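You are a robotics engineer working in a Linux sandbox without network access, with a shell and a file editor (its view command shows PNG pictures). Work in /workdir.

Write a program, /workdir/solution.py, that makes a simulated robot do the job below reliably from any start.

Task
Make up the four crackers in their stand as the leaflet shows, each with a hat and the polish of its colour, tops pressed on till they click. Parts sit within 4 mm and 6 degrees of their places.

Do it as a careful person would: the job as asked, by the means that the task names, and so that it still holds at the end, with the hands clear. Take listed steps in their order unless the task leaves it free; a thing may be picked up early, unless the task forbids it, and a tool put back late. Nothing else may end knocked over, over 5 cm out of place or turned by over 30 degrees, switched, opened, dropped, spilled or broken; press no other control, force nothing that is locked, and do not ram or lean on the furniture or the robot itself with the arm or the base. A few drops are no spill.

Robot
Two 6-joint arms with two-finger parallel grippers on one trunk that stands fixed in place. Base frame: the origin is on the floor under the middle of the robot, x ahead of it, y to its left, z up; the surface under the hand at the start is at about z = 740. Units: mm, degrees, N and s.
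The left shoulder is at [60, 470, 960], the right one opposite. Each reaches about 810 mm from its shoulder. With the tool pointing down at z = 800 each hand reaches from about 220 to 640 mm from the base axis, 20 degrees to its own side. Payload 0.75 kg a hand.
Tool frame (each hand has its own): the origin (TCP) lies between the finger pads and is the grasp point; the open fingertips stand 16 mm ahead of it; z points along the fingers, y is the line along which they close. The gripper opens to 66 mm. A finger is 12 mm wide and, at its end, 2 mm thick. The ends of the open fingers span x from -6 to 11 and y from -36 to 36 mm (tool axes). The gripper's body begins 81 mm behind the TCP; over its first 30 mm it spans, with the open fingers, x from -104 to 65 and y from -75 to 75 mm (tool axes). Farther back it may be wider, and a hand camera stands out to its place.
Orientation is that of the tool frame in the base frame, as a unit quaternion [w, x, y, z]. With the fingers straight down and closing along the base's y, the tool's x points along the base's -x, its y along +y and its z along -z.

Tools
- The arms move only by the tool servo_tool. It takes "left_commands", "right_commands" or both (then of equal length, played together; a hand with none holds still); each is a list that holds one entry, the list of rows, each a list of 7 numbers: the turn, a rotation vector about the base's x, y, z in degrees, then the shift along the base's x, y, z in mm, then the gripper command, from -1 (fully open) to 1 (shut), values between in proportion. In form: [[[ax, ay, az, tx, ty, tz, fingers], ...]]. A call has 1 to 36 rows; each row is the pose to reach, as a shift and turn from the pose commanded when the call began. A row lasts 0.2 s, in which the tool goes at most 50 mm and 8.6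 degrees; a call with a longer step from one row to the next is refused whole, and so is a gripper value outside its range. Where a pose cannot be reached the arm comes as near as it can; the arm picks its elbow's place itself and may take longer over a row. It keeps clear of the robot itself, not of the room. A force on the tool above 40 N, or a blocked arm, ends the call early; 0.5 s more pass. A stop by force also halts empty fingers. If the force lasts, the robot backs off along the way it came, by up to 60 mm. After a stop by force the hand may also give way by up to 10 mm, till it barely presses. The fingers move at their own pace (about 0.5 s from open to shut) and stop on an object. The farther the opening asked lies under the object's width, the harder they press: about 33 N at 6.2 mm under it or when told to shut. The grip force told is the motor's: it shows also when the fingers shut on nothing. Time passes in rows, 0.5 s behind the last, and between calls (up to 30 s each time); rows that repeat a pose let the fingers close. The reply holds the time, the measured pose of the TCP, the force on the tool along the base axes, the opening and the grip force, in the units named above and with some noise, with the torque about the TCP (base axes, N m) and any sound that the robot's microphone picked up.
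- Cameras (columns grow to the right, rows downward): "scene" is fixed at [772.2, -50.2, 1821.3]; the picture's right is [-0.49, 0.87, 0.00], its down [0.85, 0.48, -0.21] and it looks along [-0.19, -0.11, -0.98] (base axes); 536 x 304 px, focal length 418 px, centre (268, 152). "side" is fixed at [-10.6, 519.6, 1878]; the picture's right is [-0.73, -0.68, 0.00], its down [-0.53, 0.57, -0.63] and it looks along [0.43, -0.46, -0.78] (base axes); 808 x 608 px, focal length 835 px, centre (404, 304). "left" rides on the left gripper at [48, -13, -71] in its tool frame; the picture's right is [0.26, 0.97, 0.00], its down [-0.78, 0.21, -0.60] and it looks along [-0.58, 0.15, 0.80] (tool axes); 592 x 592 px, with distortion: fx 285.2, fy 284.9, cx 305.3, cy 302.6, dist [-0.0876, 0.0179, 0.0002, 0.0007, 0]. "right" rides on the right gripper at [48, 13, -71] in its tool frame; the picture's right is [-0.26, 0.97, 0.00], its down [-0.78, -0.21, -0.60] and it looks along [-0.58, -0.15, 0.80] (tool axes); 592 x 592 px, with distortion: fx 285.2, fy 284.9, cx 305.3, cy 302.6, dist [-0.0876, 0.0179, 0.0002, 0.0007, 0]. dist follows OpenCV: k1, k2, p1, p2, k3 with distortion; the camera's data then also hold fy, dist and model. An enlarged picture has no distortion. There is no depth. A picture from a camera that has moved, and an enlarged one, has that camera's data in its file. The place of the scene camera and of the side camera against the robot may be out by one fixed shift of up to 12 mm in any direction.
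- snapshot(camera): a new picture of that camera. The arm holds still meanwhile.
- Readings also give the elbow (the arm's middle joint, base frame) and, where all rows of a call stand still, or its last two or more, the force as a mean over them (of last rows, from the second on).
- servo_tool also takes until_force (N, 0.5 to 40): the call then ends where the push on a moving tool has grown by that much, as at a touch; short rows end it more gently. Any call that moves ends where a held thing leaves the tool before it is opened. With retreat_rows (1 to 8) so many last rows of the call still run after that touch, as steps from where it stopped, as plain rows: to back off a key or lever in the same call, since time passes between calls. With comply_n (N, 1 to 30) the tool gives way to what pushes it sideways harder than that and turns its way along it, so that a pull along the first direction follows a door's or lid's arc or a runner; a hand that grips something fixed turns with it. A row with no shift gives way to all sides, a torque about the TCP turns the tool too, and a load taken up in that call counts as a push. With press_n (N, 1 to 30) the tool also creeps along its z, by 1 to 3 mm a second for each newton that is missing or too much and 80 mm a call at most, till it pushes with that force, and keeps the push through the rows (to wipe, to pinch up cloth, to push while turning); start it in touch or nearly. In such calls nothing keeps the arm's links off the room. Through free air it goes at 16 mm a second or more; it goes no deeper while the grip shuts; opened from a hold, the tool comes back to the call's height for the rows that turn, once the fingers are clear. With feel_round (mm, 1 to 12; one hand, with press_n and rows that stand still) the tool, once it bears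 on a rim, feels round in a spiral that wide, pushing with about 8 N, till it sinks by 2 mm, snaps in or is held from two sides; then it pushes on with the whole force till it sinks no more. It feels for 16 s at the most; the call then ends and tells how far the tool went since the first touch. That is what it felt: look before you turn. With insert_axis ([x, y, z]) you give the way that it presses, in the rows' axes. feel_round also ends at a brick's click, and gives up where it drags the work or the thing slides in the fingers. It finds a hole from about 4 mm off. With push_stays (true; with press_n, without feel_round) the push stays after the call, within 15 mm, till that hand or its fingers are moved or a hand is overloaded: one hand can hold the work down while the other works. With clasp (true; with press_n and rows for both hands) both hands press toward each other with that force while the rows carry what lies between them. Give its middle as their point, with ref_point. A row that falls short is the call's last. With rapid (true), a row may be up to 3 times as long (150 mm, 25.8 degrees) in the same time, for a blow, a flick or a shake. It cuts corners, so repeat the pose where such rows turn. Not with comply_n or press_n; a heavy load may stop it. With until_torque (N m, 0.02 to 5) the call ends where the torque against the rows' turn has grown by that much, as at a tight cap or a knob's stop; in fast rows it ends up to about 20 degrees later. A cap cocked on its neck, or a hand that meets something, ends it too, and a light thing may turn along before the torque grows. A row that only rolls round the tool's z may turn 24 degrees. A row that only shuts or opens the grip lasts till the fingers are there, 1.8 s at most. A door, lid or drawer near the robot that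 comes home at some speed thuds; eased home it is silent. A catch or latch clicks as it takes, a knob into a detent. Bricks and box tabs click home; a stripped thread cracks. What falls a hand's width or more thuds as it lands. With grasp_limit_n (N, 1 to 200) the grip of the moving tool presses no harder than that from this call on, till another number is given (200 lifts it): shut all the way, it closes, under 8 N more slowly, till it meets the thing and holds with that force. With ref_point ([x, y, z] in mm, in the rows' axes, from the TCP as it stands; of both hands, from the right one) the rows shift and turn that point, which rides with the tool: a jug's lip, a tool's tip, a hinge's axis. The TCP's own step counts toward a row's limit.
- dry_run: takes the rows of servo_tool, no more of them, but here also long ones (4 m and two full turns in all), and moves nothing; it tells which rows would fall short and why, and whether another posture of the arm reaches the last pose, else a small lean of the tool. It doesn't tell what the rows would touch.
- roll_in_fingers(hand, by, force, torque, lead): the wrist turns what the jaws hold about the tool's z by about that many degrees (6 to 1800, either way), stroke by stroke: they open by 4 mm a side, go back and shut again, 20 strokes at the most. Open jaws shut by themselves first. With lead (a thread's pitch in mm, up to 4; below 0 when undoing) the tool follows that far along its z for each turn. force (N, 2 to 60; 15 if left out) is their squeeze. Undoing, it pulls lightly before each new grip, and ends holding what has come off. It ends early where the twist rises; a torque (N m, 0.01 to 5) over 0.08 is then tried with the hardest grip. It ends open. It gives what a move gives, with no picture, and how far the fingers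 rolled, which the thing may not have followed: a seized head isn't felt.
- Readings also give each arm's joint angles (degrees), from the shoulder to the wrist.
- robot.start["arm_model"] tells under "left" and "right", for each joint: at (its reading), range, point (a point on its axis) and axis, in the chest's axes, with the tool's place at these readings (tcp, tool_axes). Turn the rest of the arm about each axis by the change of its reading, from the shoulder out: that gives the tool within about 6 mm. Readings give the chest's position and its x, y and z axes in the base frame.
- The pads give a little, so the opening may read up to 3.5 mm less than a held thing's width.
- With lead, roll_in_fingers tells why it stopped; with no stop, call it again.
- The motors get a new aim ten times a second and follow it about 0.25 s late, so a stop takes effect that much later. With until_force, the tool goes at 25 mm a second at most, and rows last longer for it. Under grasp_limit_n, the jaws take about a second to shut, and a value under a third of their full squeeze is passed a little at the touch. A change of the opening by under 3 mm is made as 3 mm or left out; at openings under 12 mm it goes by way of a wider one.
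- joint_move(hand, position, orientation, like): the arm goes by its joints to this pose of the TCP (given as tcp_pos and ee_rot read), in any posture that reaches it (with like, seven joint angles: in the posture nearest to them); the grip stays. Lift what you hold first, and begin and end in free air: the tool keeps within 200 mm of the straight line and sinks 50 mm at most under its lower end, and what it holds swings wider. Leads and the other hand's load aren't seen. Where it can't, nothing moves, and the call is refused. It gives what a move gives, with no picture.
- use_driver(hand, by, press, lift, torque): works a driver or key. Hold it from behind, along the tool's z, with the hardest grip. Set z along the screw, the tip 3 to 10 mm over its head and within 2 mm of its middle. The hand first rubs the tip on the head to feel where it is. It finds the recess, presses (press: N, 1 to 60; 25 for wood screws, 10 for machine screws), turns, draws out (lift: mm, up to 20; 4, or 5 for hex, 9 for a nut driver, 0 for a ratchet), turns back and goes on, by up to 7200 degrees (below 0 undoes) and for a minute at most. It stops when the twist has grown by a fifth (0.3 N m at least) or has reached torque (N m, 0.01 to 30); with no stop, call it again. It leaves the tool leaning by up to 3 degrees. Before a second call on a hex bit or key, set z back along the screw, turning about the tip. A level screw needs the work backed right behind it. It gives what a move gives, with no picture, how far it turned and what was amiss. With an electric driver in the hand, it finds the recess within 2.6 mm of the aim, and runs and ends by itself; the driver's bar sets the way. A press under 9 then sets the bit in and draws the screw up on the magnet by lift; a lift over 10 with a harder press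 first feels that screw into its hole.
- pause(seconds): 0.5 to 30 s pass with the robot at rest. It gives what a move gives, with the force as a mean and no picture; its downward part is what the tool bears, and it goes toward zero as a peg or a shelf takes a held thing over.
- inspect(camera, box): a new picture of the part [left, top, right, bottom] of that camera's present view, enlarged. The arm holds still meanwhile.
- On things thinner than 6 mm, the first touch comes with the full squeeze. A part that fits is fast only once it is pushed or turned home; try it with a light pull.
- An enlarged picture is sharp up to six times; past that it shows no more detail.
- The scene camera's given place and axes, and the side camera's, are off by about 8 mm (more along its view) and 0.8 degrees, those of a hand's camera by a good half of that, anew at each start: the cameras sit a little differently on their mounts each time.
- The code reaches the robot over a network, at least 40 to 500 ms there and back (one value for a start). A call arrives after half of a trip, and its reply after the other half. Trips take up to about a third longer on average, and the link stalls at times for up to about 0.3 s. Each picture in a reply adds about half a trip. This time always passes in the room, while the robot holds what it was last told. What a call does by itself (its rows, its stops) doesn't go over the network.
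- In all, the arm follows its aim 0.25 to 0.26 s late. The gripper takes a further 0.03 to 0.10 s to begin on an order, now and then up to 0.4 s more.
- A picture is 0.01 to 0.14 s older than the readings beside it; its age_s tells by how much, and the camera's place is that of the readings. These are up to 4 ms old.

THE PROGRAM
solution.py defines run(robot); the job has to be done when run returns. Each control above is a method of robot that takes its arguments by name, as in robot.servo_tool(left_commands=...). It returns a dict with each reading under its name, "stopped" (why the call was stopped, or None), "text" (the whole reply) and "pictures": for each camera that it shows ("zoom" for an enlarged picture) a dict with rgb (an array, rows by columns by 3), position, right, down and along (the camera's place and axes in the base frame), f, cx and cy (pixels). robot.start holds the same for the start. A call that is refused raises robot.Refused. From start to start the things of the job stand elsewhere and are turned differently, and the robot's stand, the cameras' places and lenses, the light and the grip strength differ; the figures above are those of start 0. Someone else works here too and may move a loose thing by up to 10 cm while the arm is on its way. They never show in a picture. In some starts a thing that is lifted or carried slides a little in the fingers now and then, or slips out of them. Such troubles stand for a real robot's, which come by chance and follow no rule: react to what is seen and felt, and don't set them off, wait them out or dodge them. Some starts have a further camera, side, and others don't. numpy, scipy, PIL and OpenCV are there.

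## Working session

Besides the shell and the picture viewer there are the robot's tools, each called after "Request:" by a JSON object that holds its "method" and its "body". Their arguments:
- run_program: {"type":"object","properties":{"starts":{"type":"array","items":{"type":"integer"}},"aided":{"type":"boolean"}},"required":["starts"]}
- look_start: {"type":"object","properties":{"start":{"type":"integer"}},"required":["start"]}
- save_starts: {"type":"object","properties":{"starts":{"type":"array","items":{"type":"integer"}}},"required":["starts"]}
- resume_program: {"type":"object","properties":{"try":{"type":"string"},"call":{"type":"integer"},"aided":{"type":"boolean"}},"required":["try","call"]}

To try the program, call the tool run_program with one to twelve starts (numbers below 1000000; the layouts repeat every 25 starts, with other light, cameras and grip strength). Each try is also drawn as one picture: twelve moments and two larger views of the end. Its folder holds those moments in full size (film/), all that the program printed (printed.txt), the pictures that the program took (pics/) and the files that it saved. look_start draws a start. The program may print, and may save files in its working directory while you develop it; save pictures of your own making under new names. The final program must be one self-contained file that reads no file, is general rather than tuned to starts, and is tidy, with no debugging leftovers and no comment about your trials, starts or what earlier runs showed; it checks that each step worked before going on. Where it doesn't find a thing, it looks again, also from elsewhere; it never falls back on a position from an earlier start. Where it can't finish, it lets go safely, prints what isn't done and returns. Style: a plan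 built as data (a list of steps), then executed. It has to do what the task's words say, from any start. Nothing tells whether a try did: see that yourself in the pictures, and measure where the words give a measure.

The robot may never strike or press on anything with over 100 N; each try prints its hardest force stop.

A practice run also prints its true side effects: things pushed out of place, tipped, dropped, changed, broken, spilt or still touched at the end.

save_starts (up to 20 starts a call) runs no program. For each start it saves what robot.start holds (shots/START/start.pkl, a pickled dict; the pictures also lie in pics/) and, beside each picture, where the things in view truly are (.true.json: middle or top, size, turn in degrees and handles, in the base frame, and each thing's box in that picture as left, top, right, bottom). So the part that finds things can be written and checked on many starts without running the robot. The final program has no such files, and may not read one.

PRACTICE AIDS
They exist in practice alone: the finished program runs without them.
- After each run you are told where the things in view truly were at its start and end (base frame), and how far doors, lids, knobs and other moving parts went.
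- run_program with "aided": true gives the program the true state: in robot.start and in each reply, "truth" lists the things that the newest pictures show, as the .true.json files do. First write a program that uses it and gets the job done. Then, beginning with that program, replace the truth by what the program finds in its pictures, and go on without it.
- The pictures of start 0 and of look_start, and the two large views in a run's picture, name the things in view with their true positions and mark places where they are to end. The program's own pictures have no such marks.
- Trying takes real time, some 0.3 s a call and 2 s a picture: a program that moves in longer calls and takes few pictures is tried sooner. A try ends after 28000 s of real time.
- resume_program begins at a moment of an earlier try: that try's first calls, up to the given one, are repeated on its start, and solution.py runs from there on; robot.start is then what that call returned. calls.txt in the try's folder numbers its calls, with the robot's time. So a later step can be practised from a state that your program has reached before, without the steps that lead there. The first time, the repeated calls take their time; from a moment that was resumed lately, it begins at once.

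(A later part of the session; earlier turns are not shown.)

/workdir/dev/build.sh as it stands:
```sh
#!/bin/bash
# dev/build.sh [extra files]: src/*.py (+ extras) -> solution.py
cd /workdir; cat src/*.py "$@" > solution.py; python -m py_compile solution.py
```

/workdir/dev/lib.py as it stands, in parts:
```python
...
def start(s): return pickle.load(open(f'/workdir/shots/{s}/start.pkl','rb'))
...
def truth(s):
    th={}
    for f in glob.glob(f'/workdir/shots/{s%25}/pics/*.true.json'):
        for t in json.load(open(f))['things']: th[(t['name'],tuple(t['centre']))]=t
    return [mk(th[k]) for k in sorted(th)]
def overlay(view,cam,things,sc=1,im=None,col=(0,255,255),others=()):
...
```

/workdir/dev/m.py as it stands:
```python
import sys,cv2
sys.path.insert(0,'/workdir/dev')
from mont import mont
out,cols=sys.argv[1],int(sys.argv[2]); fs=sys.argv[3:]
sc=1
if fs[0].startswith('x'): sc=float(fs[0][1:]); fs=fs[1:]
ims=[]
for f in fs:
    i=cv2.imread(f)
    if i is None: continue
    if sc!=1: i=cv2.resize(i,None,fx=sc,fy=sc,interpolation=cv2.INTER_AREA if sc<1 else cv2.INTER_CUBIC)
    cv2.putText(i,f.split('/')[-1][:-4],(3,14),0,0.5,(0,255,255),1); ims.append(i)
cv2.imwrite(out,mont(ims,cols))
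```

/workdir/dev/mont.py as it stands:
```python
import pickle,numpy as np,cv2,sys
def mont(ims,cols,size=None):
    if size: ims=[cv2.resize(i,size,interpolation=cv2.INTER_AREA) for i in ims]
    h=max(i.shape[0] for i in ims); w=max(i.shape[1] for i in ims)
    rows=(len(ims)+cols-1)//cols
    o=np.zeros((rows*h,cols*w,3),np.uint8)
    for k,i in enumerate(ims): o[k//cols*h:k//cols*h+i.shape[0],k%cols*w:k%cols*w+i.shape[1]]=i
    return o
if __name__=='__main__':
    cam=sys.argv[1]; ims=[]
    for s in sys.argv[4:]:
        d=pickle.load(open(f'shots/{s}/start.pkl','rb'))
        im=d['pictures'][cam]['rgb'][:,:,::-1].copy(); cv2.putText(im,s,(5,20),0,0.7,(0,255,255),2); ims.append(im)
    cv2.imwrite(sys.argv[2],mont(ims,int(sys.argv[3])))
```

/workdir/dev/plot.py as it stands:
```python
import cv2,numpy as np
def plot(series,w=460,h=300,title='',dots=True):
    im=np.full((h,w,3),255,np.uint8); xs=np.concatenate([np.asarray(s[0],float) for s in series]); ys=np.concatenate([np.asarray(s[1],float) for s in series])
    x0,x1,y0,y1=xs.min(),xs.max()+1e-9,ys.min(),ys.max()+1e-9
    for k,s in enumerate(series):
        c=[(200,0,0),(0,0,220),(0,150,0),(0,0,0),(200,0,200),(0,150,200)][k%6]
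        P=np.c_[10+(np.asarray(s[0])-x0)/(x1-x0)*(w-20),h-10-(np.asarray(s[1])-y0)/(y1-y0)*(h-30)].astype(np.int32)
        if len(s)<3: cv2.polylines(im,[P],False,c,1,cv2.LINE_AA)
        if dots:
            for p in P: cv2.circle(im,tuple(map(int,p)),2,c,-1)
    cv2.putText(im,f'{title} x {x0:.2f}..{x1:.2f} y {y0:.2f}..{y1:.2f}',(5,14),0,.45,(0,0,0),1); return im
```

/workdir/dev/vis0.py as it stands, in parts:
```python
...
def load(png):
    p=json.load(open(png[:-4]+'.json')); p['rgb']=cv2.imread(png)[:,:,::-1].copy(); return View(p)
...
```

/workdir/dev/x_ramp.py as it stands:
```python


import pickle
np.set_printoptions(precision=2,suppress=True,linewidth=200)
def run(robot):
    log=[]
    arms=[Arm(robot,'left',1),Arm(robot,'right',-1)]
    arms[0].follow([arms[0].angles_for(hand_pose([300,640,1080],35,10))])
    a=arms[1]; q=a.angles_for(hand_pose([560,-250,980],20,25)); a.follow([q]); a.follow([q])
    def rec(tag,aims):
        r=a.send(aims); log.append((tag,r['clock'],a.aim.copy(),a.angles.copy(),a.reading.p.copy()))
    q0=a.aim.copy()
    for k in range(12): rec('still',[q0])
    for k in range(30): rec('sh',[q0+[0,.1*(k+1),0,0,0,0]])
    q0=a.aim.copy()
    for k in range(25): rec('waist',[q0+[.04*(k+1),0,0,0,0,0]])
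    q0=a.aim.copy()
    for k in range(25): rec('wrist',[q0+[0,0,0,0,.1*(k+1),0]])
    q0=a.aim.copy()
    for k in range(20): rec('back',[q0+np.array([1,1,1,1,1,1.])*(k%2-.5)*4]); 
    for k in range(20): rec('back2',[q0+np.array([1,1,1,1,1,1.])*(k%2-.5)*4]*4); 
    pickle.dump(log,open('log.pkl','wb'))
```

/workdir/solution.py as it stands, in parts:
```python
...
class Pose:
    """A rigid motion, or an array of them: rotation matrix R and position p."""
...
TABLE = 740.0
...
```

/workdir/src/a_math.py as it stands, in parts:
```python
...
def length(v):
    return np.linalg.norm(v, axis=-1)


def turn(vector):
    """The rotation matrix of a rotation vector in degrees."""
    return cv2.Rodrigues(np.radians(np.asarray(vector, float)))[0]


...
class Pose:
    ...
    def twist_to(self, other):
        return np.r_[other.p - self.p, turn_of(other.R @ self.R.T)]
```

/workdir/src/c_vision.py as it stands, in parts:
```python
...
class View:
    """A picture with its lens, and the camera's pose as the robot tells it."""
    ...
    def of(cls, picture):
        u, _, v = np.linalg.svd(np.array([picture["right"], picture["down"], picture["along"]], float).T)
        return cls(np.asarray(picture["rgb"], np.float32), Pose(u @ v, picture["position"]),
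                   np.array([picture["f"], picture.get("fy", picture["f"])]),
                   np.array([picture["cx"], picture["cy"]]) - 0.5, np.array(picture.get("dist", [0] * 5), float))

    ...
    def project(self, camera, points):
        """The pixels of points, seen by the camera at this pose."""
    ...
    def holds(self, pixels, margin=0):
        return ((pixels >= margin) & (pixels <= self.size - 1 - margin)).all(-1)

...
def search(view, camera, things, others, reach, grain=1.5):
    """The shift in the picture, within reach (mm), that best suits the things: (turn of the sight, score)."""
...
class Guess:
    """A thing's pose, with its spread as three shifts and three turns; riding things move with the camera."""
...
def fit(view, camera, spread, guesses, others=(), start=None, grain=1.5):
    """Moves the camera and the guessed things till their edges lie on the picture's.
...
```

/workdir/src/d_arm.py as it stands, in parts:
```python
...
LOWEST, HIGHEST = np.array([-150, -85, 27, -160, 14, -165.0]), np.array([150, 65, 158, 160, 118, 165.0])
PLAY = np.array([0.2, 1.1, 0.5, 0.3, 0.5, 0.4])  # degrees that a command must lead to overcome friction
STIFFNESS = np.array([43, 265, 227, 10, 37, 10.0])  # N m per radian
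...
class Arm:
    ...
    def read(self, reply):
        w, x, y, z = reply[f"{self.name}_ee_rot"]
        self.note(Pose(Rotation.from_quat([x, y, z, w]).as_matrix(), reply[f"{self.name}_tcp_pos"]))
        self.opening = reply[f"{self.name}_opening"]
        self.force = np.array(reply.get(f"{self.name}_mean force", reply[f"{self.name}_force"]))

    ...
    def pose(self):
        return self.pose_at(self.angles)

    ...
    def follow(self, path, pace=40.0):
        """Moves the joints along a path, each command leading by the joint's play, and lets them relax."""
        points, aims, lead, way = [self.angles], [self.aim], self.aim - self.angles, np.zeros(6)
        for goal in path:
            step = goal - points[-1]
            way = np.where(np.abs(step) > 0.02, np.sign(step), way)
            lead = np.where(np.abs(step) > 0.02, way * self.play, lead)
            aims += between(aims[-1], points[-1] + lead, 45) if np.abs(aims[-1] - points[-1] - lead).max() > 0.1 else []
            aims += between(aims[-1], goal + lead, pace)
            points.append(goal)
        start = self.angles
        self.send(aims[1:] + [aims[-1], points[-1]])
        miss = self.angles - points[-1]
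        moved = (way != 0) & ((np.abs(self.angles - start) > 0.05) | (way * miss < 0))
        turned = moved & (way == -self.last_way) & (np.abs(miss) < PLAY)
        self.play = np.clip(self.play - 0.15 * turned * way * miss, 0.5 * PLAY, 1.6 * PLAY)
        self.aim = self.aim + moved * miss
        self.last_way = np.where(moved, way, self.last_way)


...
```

Request:
{"method": "run_program", "body": {"starts": [1]}}

```text
start 1: the program crashed; ended at 86 s after 97 calls; force stops 0; side effects: none; picture: runs/013_start1/film.png
truly, at the start (base frame, mm): cracker stand middle [572.0, -173.0, 757.0], turned -89.0 degrees; red cracker base middle [525.0, -443.0, 791.0], turned -22.0 degrees; rolled paper hat middle [375.0, -12.0, 764.0], turned -98.0 degrees; red nail polish middle [294.0, -154.0, 773.0], turned 152.0 degrees; green cracker base middle [688.0, -77.0, 791.0], turned -6.0 degrees; rolled paper hat middle [315.0, 128.0, 764.0], turned -111.0 degrees; green nail polish middle [443.0, 43.0, 773.0], turned -134.0 degrees; gold cracker base middle [411.0, -385.0, 791.0], turned -136.0 degrees; rolled paper hat middle [461.0, -52.0, 764.0], turned -104.0 degrees; gold nail polish middle [446.0, -240.0, 773.0], turned -163.0 degrees; blue cracker base middle [409.0, 192.0, 791.0], turned 95.0 degrees; rolled paper hat middle [447.0, -540.0, 764.0], turned 42.0 degrees; blue nail polish middle [455.0, -153.0, 773.0], turned -143.0 degrees; red cracker top middle [667.0, 84.0, 764.0], turned 128.0 degrees; green cracker top middle [269.0, -243.0, 764.0], turned 175.0 degrees; gold cracker top middle [540.0, 118.0, 764.0], turned 131.0 degrees
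truly, at the end (base frame, mm): cracker stand middle [572.0, -173.0, 757.0], turned -89.0 degrees; red cracker base middle [525.0, -443.0, 791.0], turned -22.0 degrees; rolled paper hat middle [375.0, -12.0, 764.0], turned -98.0 degrees; red nail polish middle [294.0, -154.0, 773.0], turned 152.0 degrees; green cracker base middle [688.0, -77.0, 791.0], turned -6.0 degrees; rolled paper hat middle [315.0, 128.0, 764.0], turned -111.0 degrees; green nail polish middle [443.0, 43.0, 773.0], turned -134.0 degrees; gold cracker base middle [411.0, -385.0, 791.0], turned -136.0 degrees; rolled paper hat middle [461.0, -52.0, 764.0], turned -104.0 degrees; gold nail polish middle [446.0, -240.0, 773.0], turned -163.0 degrees; blue cracker base middle [409.0, 192.0, 791.0], turned 95.0 degrees; rolled paper hat middle [447.0, -540.0, 764.0], turned 42.0 degrees; blue nail polish middle [455.0, -153.0, 773.0], turned -143.0 degrees; red cracker top middle [667.0, 84.0, 764.0], turned 128.0 degrees; green cracker top middle [269.0, -243.0, 764.0], turned 175.0 degrees; gold cracker top middle [540.0, 118.0, 764.0], turned 131.0 degrees
Traceback (most recent call last):
  File "solution.py", line 676, in run
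    for k in range(20): rec('back',[q0+np.array([1,1,1,1,1,1.])*(k%2-.5)*4]);
                        ~~~^^^^^^^^^^^^^^^^^^^^^^^^^^^^^^^^^^^^^^^^^^^^^^^^^
  File "solution.py", line 667, in rec
    r=a.send(aims); log.append((tag,r['clock'],a.aim.copy(),a.angles.copy(),a.reading.p.copy()))
  File "solution.py", line 622, in send
    reply = self.robot.servo_tool(**{f"{self.name}_commands": [rows]}, **options)
Refused: row 1 steps farther than a row can; nothing moved
```

```bash
cd /workdir; python - <<'E'
import sys,pickle,glob; sys.path.insert(0,'dev')
from plot import *; from mont import mont
np.set_printoptions(precision=2,suppress=True,linewidth=200)
l=pickle.load(open(sorted(glob.glob('runs/*_start1/log.pkl'))[-1],'rb')); C=np.array([x[2] for x in l]); R=np.array([x[3] for x in l]); n=92
cv2.imwrite('dev/g1.png',mont([plot([(range(n),R[:n,j]-R[0,j]),(range(n),C[:n,j]-R[0,j])],title=f'j{j}',h=330) for j in range(6)],3))
for t in('back','back2'):
    r=np.array([x[3]-x[2] for x in l if x[0]==t])[2:]; print(t,r[::2].mean(0),r[1::2].mean(0),r[::2].std(0),r[1::2].std(0))
print(np.array([x[3]-x[2] for x in l if x[0]=='back2'])[::2])
E
```

```text
Traceback (most recent call last):
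  File "<stdin>", line 4, in <module>
IndexError: tuple index out of range
```

View /workdir/dev/g1.png

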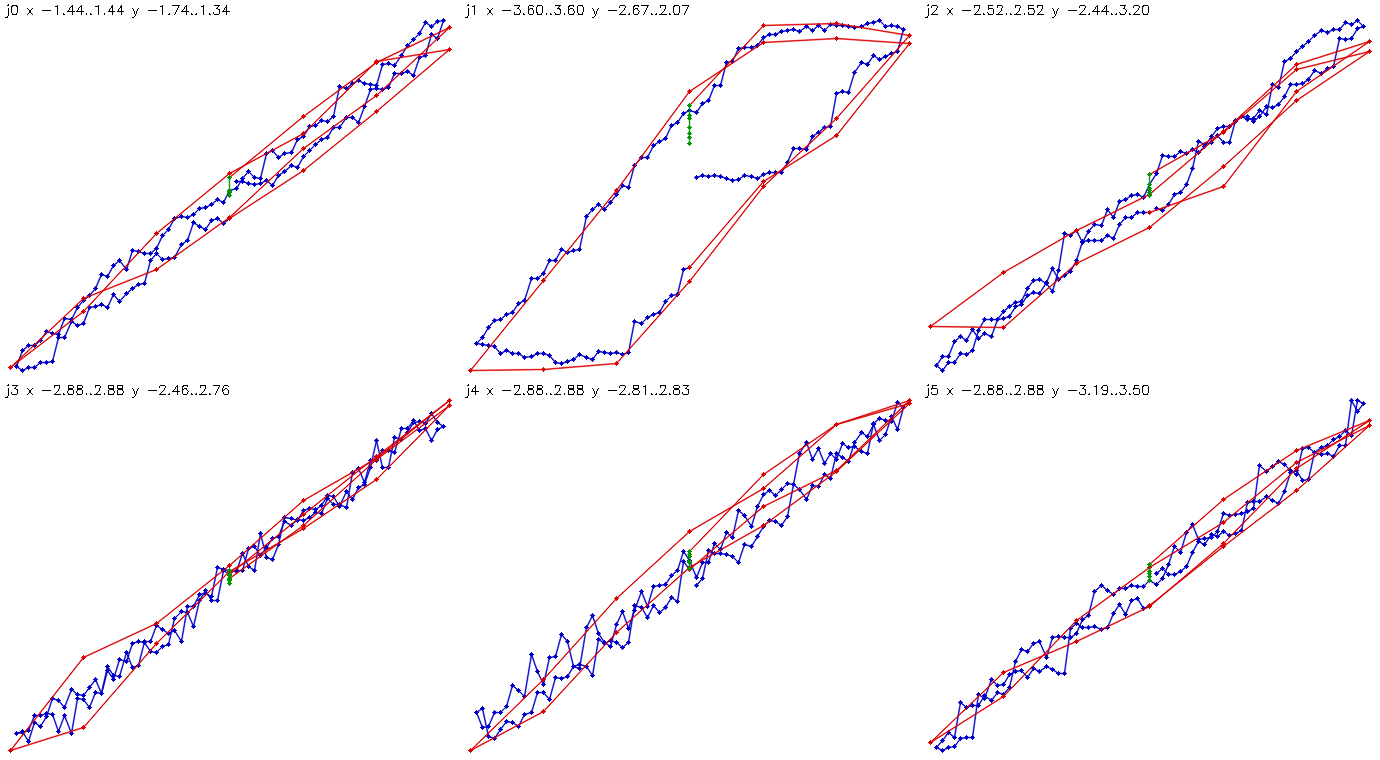

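```bash
cd /workdir; sed -i 's/(k%2-.5)\*4/(k%2-.5)*2.2/; s/np.array(\[1,1,1,1,1,1.\])/np.array([.6,1.5,-1,1,1,1.])/' dev/x_ramp.py; dev/build.sh dev/x_ramp.py
cat > dev/ramp2.py <<'E'
import sys,pickle,glob; sys.path.insert(0,'dev')
from plot import *; from mont import mont
np.set_printoptions(precision=2,suppress=True,linewidth=200)
l=pickle.load(open(sorted(glob.glob('runs/*_start1/log.pkl'))[-1],'rb')); C=np.array([x[2] for x in l]); R=np.array([x[3] for x in l]); n=92
cv2.imwrite('dev/g1.png',mont([plot([(range(n),R[:n,j]-R[0,j]),(range(n),C[:n,j]-R[0,j])],title=f'j{j}',h=260,w=400) for j in range(6)],3))
for t in('back','back2'):
    r=np.array([x[3]-x[2] for x in l if x[0]==t])[2:]; print(t,r[::2].mean(0),r[1::2].mean(0),r[::2].std(0),r[1::2].std(0))
print(np.array([x[3]-x[2] for x in l if x[0]=='back2'])[::2])
E
```

```text
(no output)
```

Request:
{"method": "run_program", "body": {"starts": [1]}}

```text
start 1: the program ran to its end; ended at 130 s after 135 calls; force stops 0; side effects: none; picture: runs/014_start1/film.png
truly, at the start (base frame, mm): cracker stand middle [572.0, -173.0, 757.0], turned -89.0 degrees; red cracker base middle [525.0, -443.0, 791.0], turned -22.0 degrees; rolled paper hat middle [375.0, -12.0, 764.0], turned -98.0 degrees; red nail polish middle [294.0, -154.0, 773.0], turned 152.0 degrees; green cracker base middle [688.0, -77.0, 791.0], turned -6.0 degrees; rolled paper hat middle [315.0, 128.0, 764.0], turned -111.0 degrees; green nail polish middle [443.0, 43.0, 773.0], turned -134.0 degrees; gold cracker base middle [411.0, -385.0, 791.0], turned -136.0 degrees; rolled paper hat middle [461.0, -52.0, 764.0], turned -104.0 degrees; gold nail polish middle [446.0, -240.0, 773.0], turned -163.0 degrees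; blue cracker base middle [409.0, 192.0, 791.0], turned 95.0 degrees; rolled paper hat middle [447.0, -540.0, 764.0], turned 42.0 degrees; blue nail polish middle [455.0, -153.0, 773.0], turned -143.0 degrees; red cracker top middle [667.0, 84.0, 764.0], turned 128.0 degrees; green cracker top middle [269.0, -243.0, 764.0], turned 175.0 degrees; gold cracker top middle [540.0, 118.0, 764.0], turned 131.0 degrees
truly, at the end (base frame, mm): cracker stand middle [572.0, -173.0, 757.0], turned -89.0 degrees; red cracker base middle [525.0, -443.0, 791.0], turned -22.0 degrees; rolled paper hat middle [375.0, -12.0, 764.0], turned -98.0 degrees; red nail polish middle [294.0, -154.0, 773.0], turned 152.0 degrees; green cracker base middle [688.0, -77.0, 791.0], turned -6.0 degrees; rolled paper hat middle [315.0, 128.0, 764.0], turned -111.0 degrees; green nail polish middle [443.0, 43.0, 773.0], turned -134.0 degrees; gold cracker base middle [411.0, -385.0, 791.0], turned -136.0 degrees; rolled paper hat middle [461.0, -52.0, 764.0], turned -104.0 degrees; gold nail polish middle [446.0, -240.0, 773.0], turned -163.0 degrees; blue cracker base middle [409.0, 192.0, 791.0], turned 95.0 degrees; rolled paper hat middle [447.0, -540.0, 764.0], turned 42.0 degrees; blue nail polish middle [455.0, -153.0, 773.0], turned -143.0 degrees; red cracker top middle [667.0, 84.0, 764.0], turned 128.0 degrees; green cracker top middle [269.0, -243.0, 764.0], turned 175.0 degrees; gold cracker top middle [540.0, 118.0, 764.0], turned 131.0 degrees
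```

```bash
cd /workdir; python dev/ramp2.py
```

```text
back [ 0.11  0.57  0.43  0.71 -0.15 -0.17] [-0.02 -2.02  2.   -0.02 -1.1  -0.18] [0.1  0.24 0.36 0.17 0.35 0.24] [0.11 0.11 0.21 0.13 0.27 0.27]
back2 [ 0.13  0.31  0.87  0.54 -0.47 -0.24] [ 0.08 -2.03  2.09  0.07 -1.17  0.  ] [0.1  0.14 0.21 0.25 0.21 0.22] [0.09 0.18 0.28 0.15 0.15 0.2 ]
[[ 0.16  0.22  1.12  0.61 -0.49 -0.13]
 [ 0.21  0.53  0.64  0.35 -0.25 -0.1 ]
 [ 0.2   0.34  0.85  0.42 -0.51 -0.13]
 [ 0.06  0.24  1.06  0.74 -0.7  -0.39]
 [ 0.03  0.16  1.08  0.89 -0.67 -0.5 ]
 [ 0.33  0.07  1.24  0.04 -0.68  0.28]
 [ 0.1   0.4   0.88  0.46 -0.62 -0.24]
 [ 0.08  0.21  0.91  0.81 -0.29 -0.42]
 [ 0.01  0.39  0.68  0.5  -0.42 -0.36]
 [ 0.13  0.41  0.54  0.66 -0.1  -0.31]]
```

View /workdir/dev/g1.png

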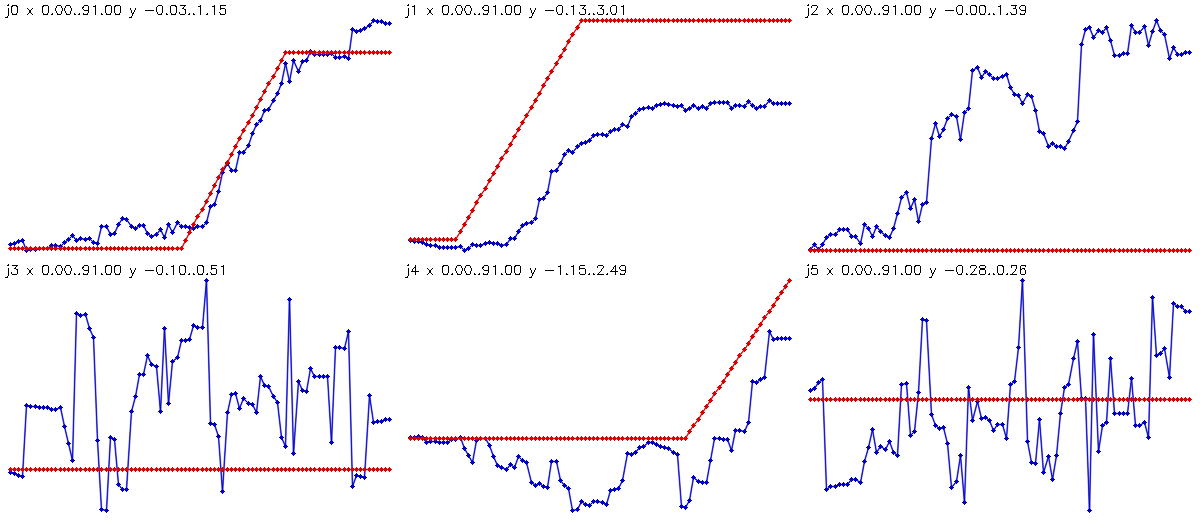

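```bash
cd /workdir
python - <<'E'
import re
s=open('/workdir/src/d_arm.py').read()
s=s.replace("PLAY = np.array([0.2, 1.1, 0.5, 0.3, 0.5, 0.4])","PLAY = np.array([0.1, 1.12, 0.48, 0.22, 0.35, 0.18])")
s=s.replace("""        turned = moved & (way == -self.last_way) & (np.abs(miss) < PLAY)
        self.play = np.clip(self.play - 0.15 * turned * way * miss, 0.5 * PLAY, 1.6 * PLAY)
        self.aim = self.aim + moved * miss
""","""        travel = np.abs(points[-1] - start)
        turned = (way == -self.last_way) & (travel > 0.7) & (travel.max() < 12) & (np.abs(miss) < PLAY)
        self.play = np.clip(self.play - 0.08 * turned * way * miss, 0.5 * PLAY, 1.6 * PLAY)
        self.aim = self.aim + moved * miss * min(1, 0.5 + travel.max() / 30)
""")
open('/workdir/src/d_arm.py','w').write(s)
E
cat >> src/c_vision.py <<'E'


def stitched(tiles, low, high, grain):
    """Pictures from one place, joined into a view straight down on the table between two corners."""
    eye, size = tiles[0].pose.p, np.ceil((high - low)[::-1] / grain).astype(int)
    whole = View(np.zeros((*size[::-1], 3), np.float32), Pose(np.array([-Y, -X, -Z]).T, eye),
                 np.full(2, (eye[2] - TABLE) / grain), (high - eye[:2])[::-1] / grain, np.zeros(5))
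    rays = whole.rays(whole.pose, np.stack(np.meshgrid(*map(np.arange, size)), -1)).reshape(*size[::-1], 3)
    for tile in tiles:
        pixels = tile.project(tile.pose, eye + 1000 * rays)
        inside = tile.holds(pixels)
        whole.image[inside] = cv2.remap(tile.image, pixels.astype(np.float32), None, cv2.INTER_CUBIC)[inside].clip(0, 255)
    return whole
E
python - <<'E'
exec(open('/workdir/dev/lib.py').read())
ims=[]
for s in(1,10):
    pic,tiles=pickle.load(open(f'/workdir/runs/011_start{s}/tiles.pkl','rb')); print(len(tiles),{k:v for k,v in tiles[0].items() if k!='rgb'})
    t0=time.time(); w=stitched([View.of(t) for t in tiles],np.array([170,-780]),np.array([1000,580]),1.3); print(time.time()-t0)
    ims.append(overlay(w,w.pose,truth(s)))
cv2.imwrite('/workdir/dev/g1.png',mont(ims,1))
E
```

```text
6 {'position': array([ 170.6, -376.6, 1782.8]), 'right': array([ 0.67, -0.74,  0.  ]), 'down': array([-0.69, -0.62, -0.37]), 'along': array([ 0.28,  0.25, -0.93]), 'f': 804.6, 'cx': 476.7, 'cy': 322.0, 'age_s': 0.029}
0.7701830863952637
12 {'position': array([ 495.3, -141.4, 1871.3]), 'right': array([0.65, 0.76, 0.  ]), 'down': array([ 0.76, -0.65, -0.07]), 'along': array([-0.05,  0.04, -1.  ]), 'f': 872.2, 'cx': 547.9, 'cy': 457.5, 'age_s': 0.041}
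1.0191316604614258
```

View /workdir/dev/g1.png

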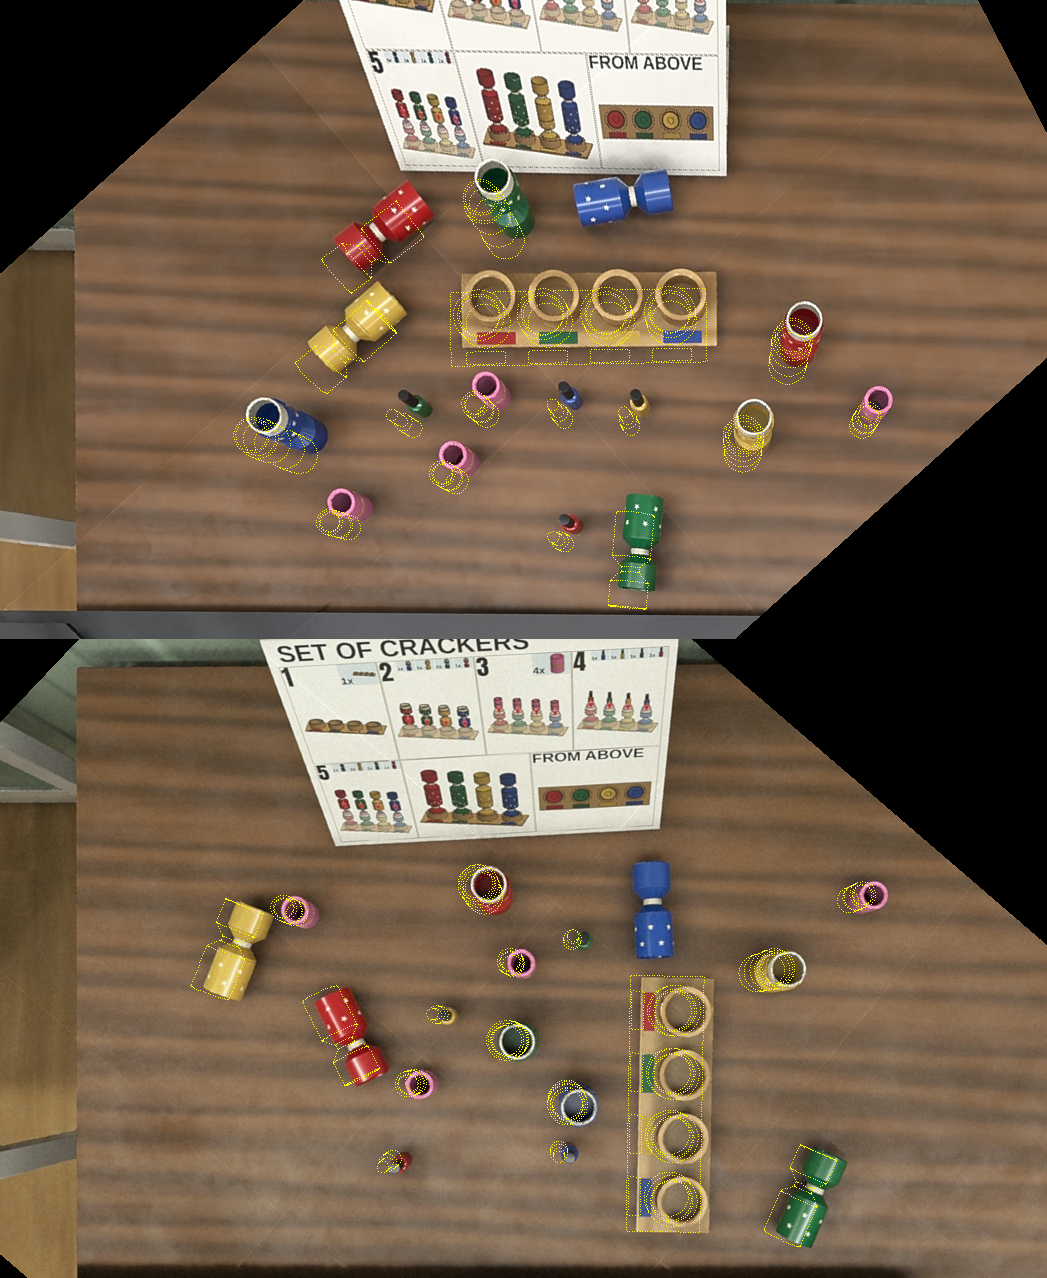

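```bash
cd /workdir; cat > dev/leaf.py <<'E'
exec(open('/workdir/dev/lib.py').read())
from scipy.optimize import least_squares
d=start(0); v=View.of(d['pictures']['side']); T=truth(0)
def camfit(v,T):
    cam=v.pose; vis=[t for t in T if v.holds(v.project(cam,t.middle))]
    R,sc=search(v,cam,vis,[],60,grain=4); c=Pose(R.T@cam.R,cam.p)
    for g in(5,2): c,cov=fit(v,cam,(8,8,8,.8,.8,.8),[Guess(t,(.3,.3,.1,.05,.05,.4)) for t in vis],[],start=c,grain=g)
    return c
c=camfit(v,T); print(v.pose.twist_to(c))
uv=np.array([(154,203),(345,66),(411,213),(250,349)],float)
def corners(x):
    P=Pose(turn([0,0,x[2]]),[x[0],x[1],742]); W,H,l=x[3:6]; up=np.array([np.sin(np.radians(l)),0,np.cos(np.radians(l))])*H
    return P(np.array([Y*W/2+up,-Y*W/2+up,-Y*W/2,Y*W/2]))
r=least_squares(lambda x:(v.project(c,corners(x))-uv).ravel(),[750,-80,0,400,300,20]); print(r.x,r.fun)
for s,uv in((1,[(400,169),(727,175)]),(10,[(335,846-639),(660,828-639)])):
    pic,tiles=pickle.load(open(f'/workdir/runs/011_start{s}/tiles.pkl','rb')); w=stitched([View.of(t) for t in tiles],np.array([170,-780]),np.array([1000,580]),1.3)
    c=camfit(w,truth(s)); print(w.pose.twist_to(c)); R=w.rays(c,uv); P=c.p+R*((740-c.p[2])/R[:,2:]); print(P,length(P[0]-P[1]))
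E
python dev/leaf.py; python dev/m.py dev/m1.png 5 x0.55 $(for s in 0 1 2 3 4 5 6 7 8 9 11 12 13 14 15 16 17 18 19 20 21 22 23 24 10; do echo shots/$s/pics/*scene.png; done)
```

```text
[ 3.78 -7.42 -0.96  0.63 -0.03  0.31]
[ 754.45 -104.22    3.7   424.44  296.28   30.06] [ 0.66 -2.09 -0.17  1.87 -0.09 -2.07 -0.49  2.35]
[-2.64  8.3   6.85  0.14  1.07  0.44]
[[ 752.98   74.13  740.  ]
 [ 747.95 -349.74  740.  ]] 423.8963213202733
[ 5.15  5.99  1.21  0.4   0.18 -0.03]
[[ 733.22  158.82  740.  ]
 [ 755.78 -264.27  740.  ]] 423.6934756493026
```

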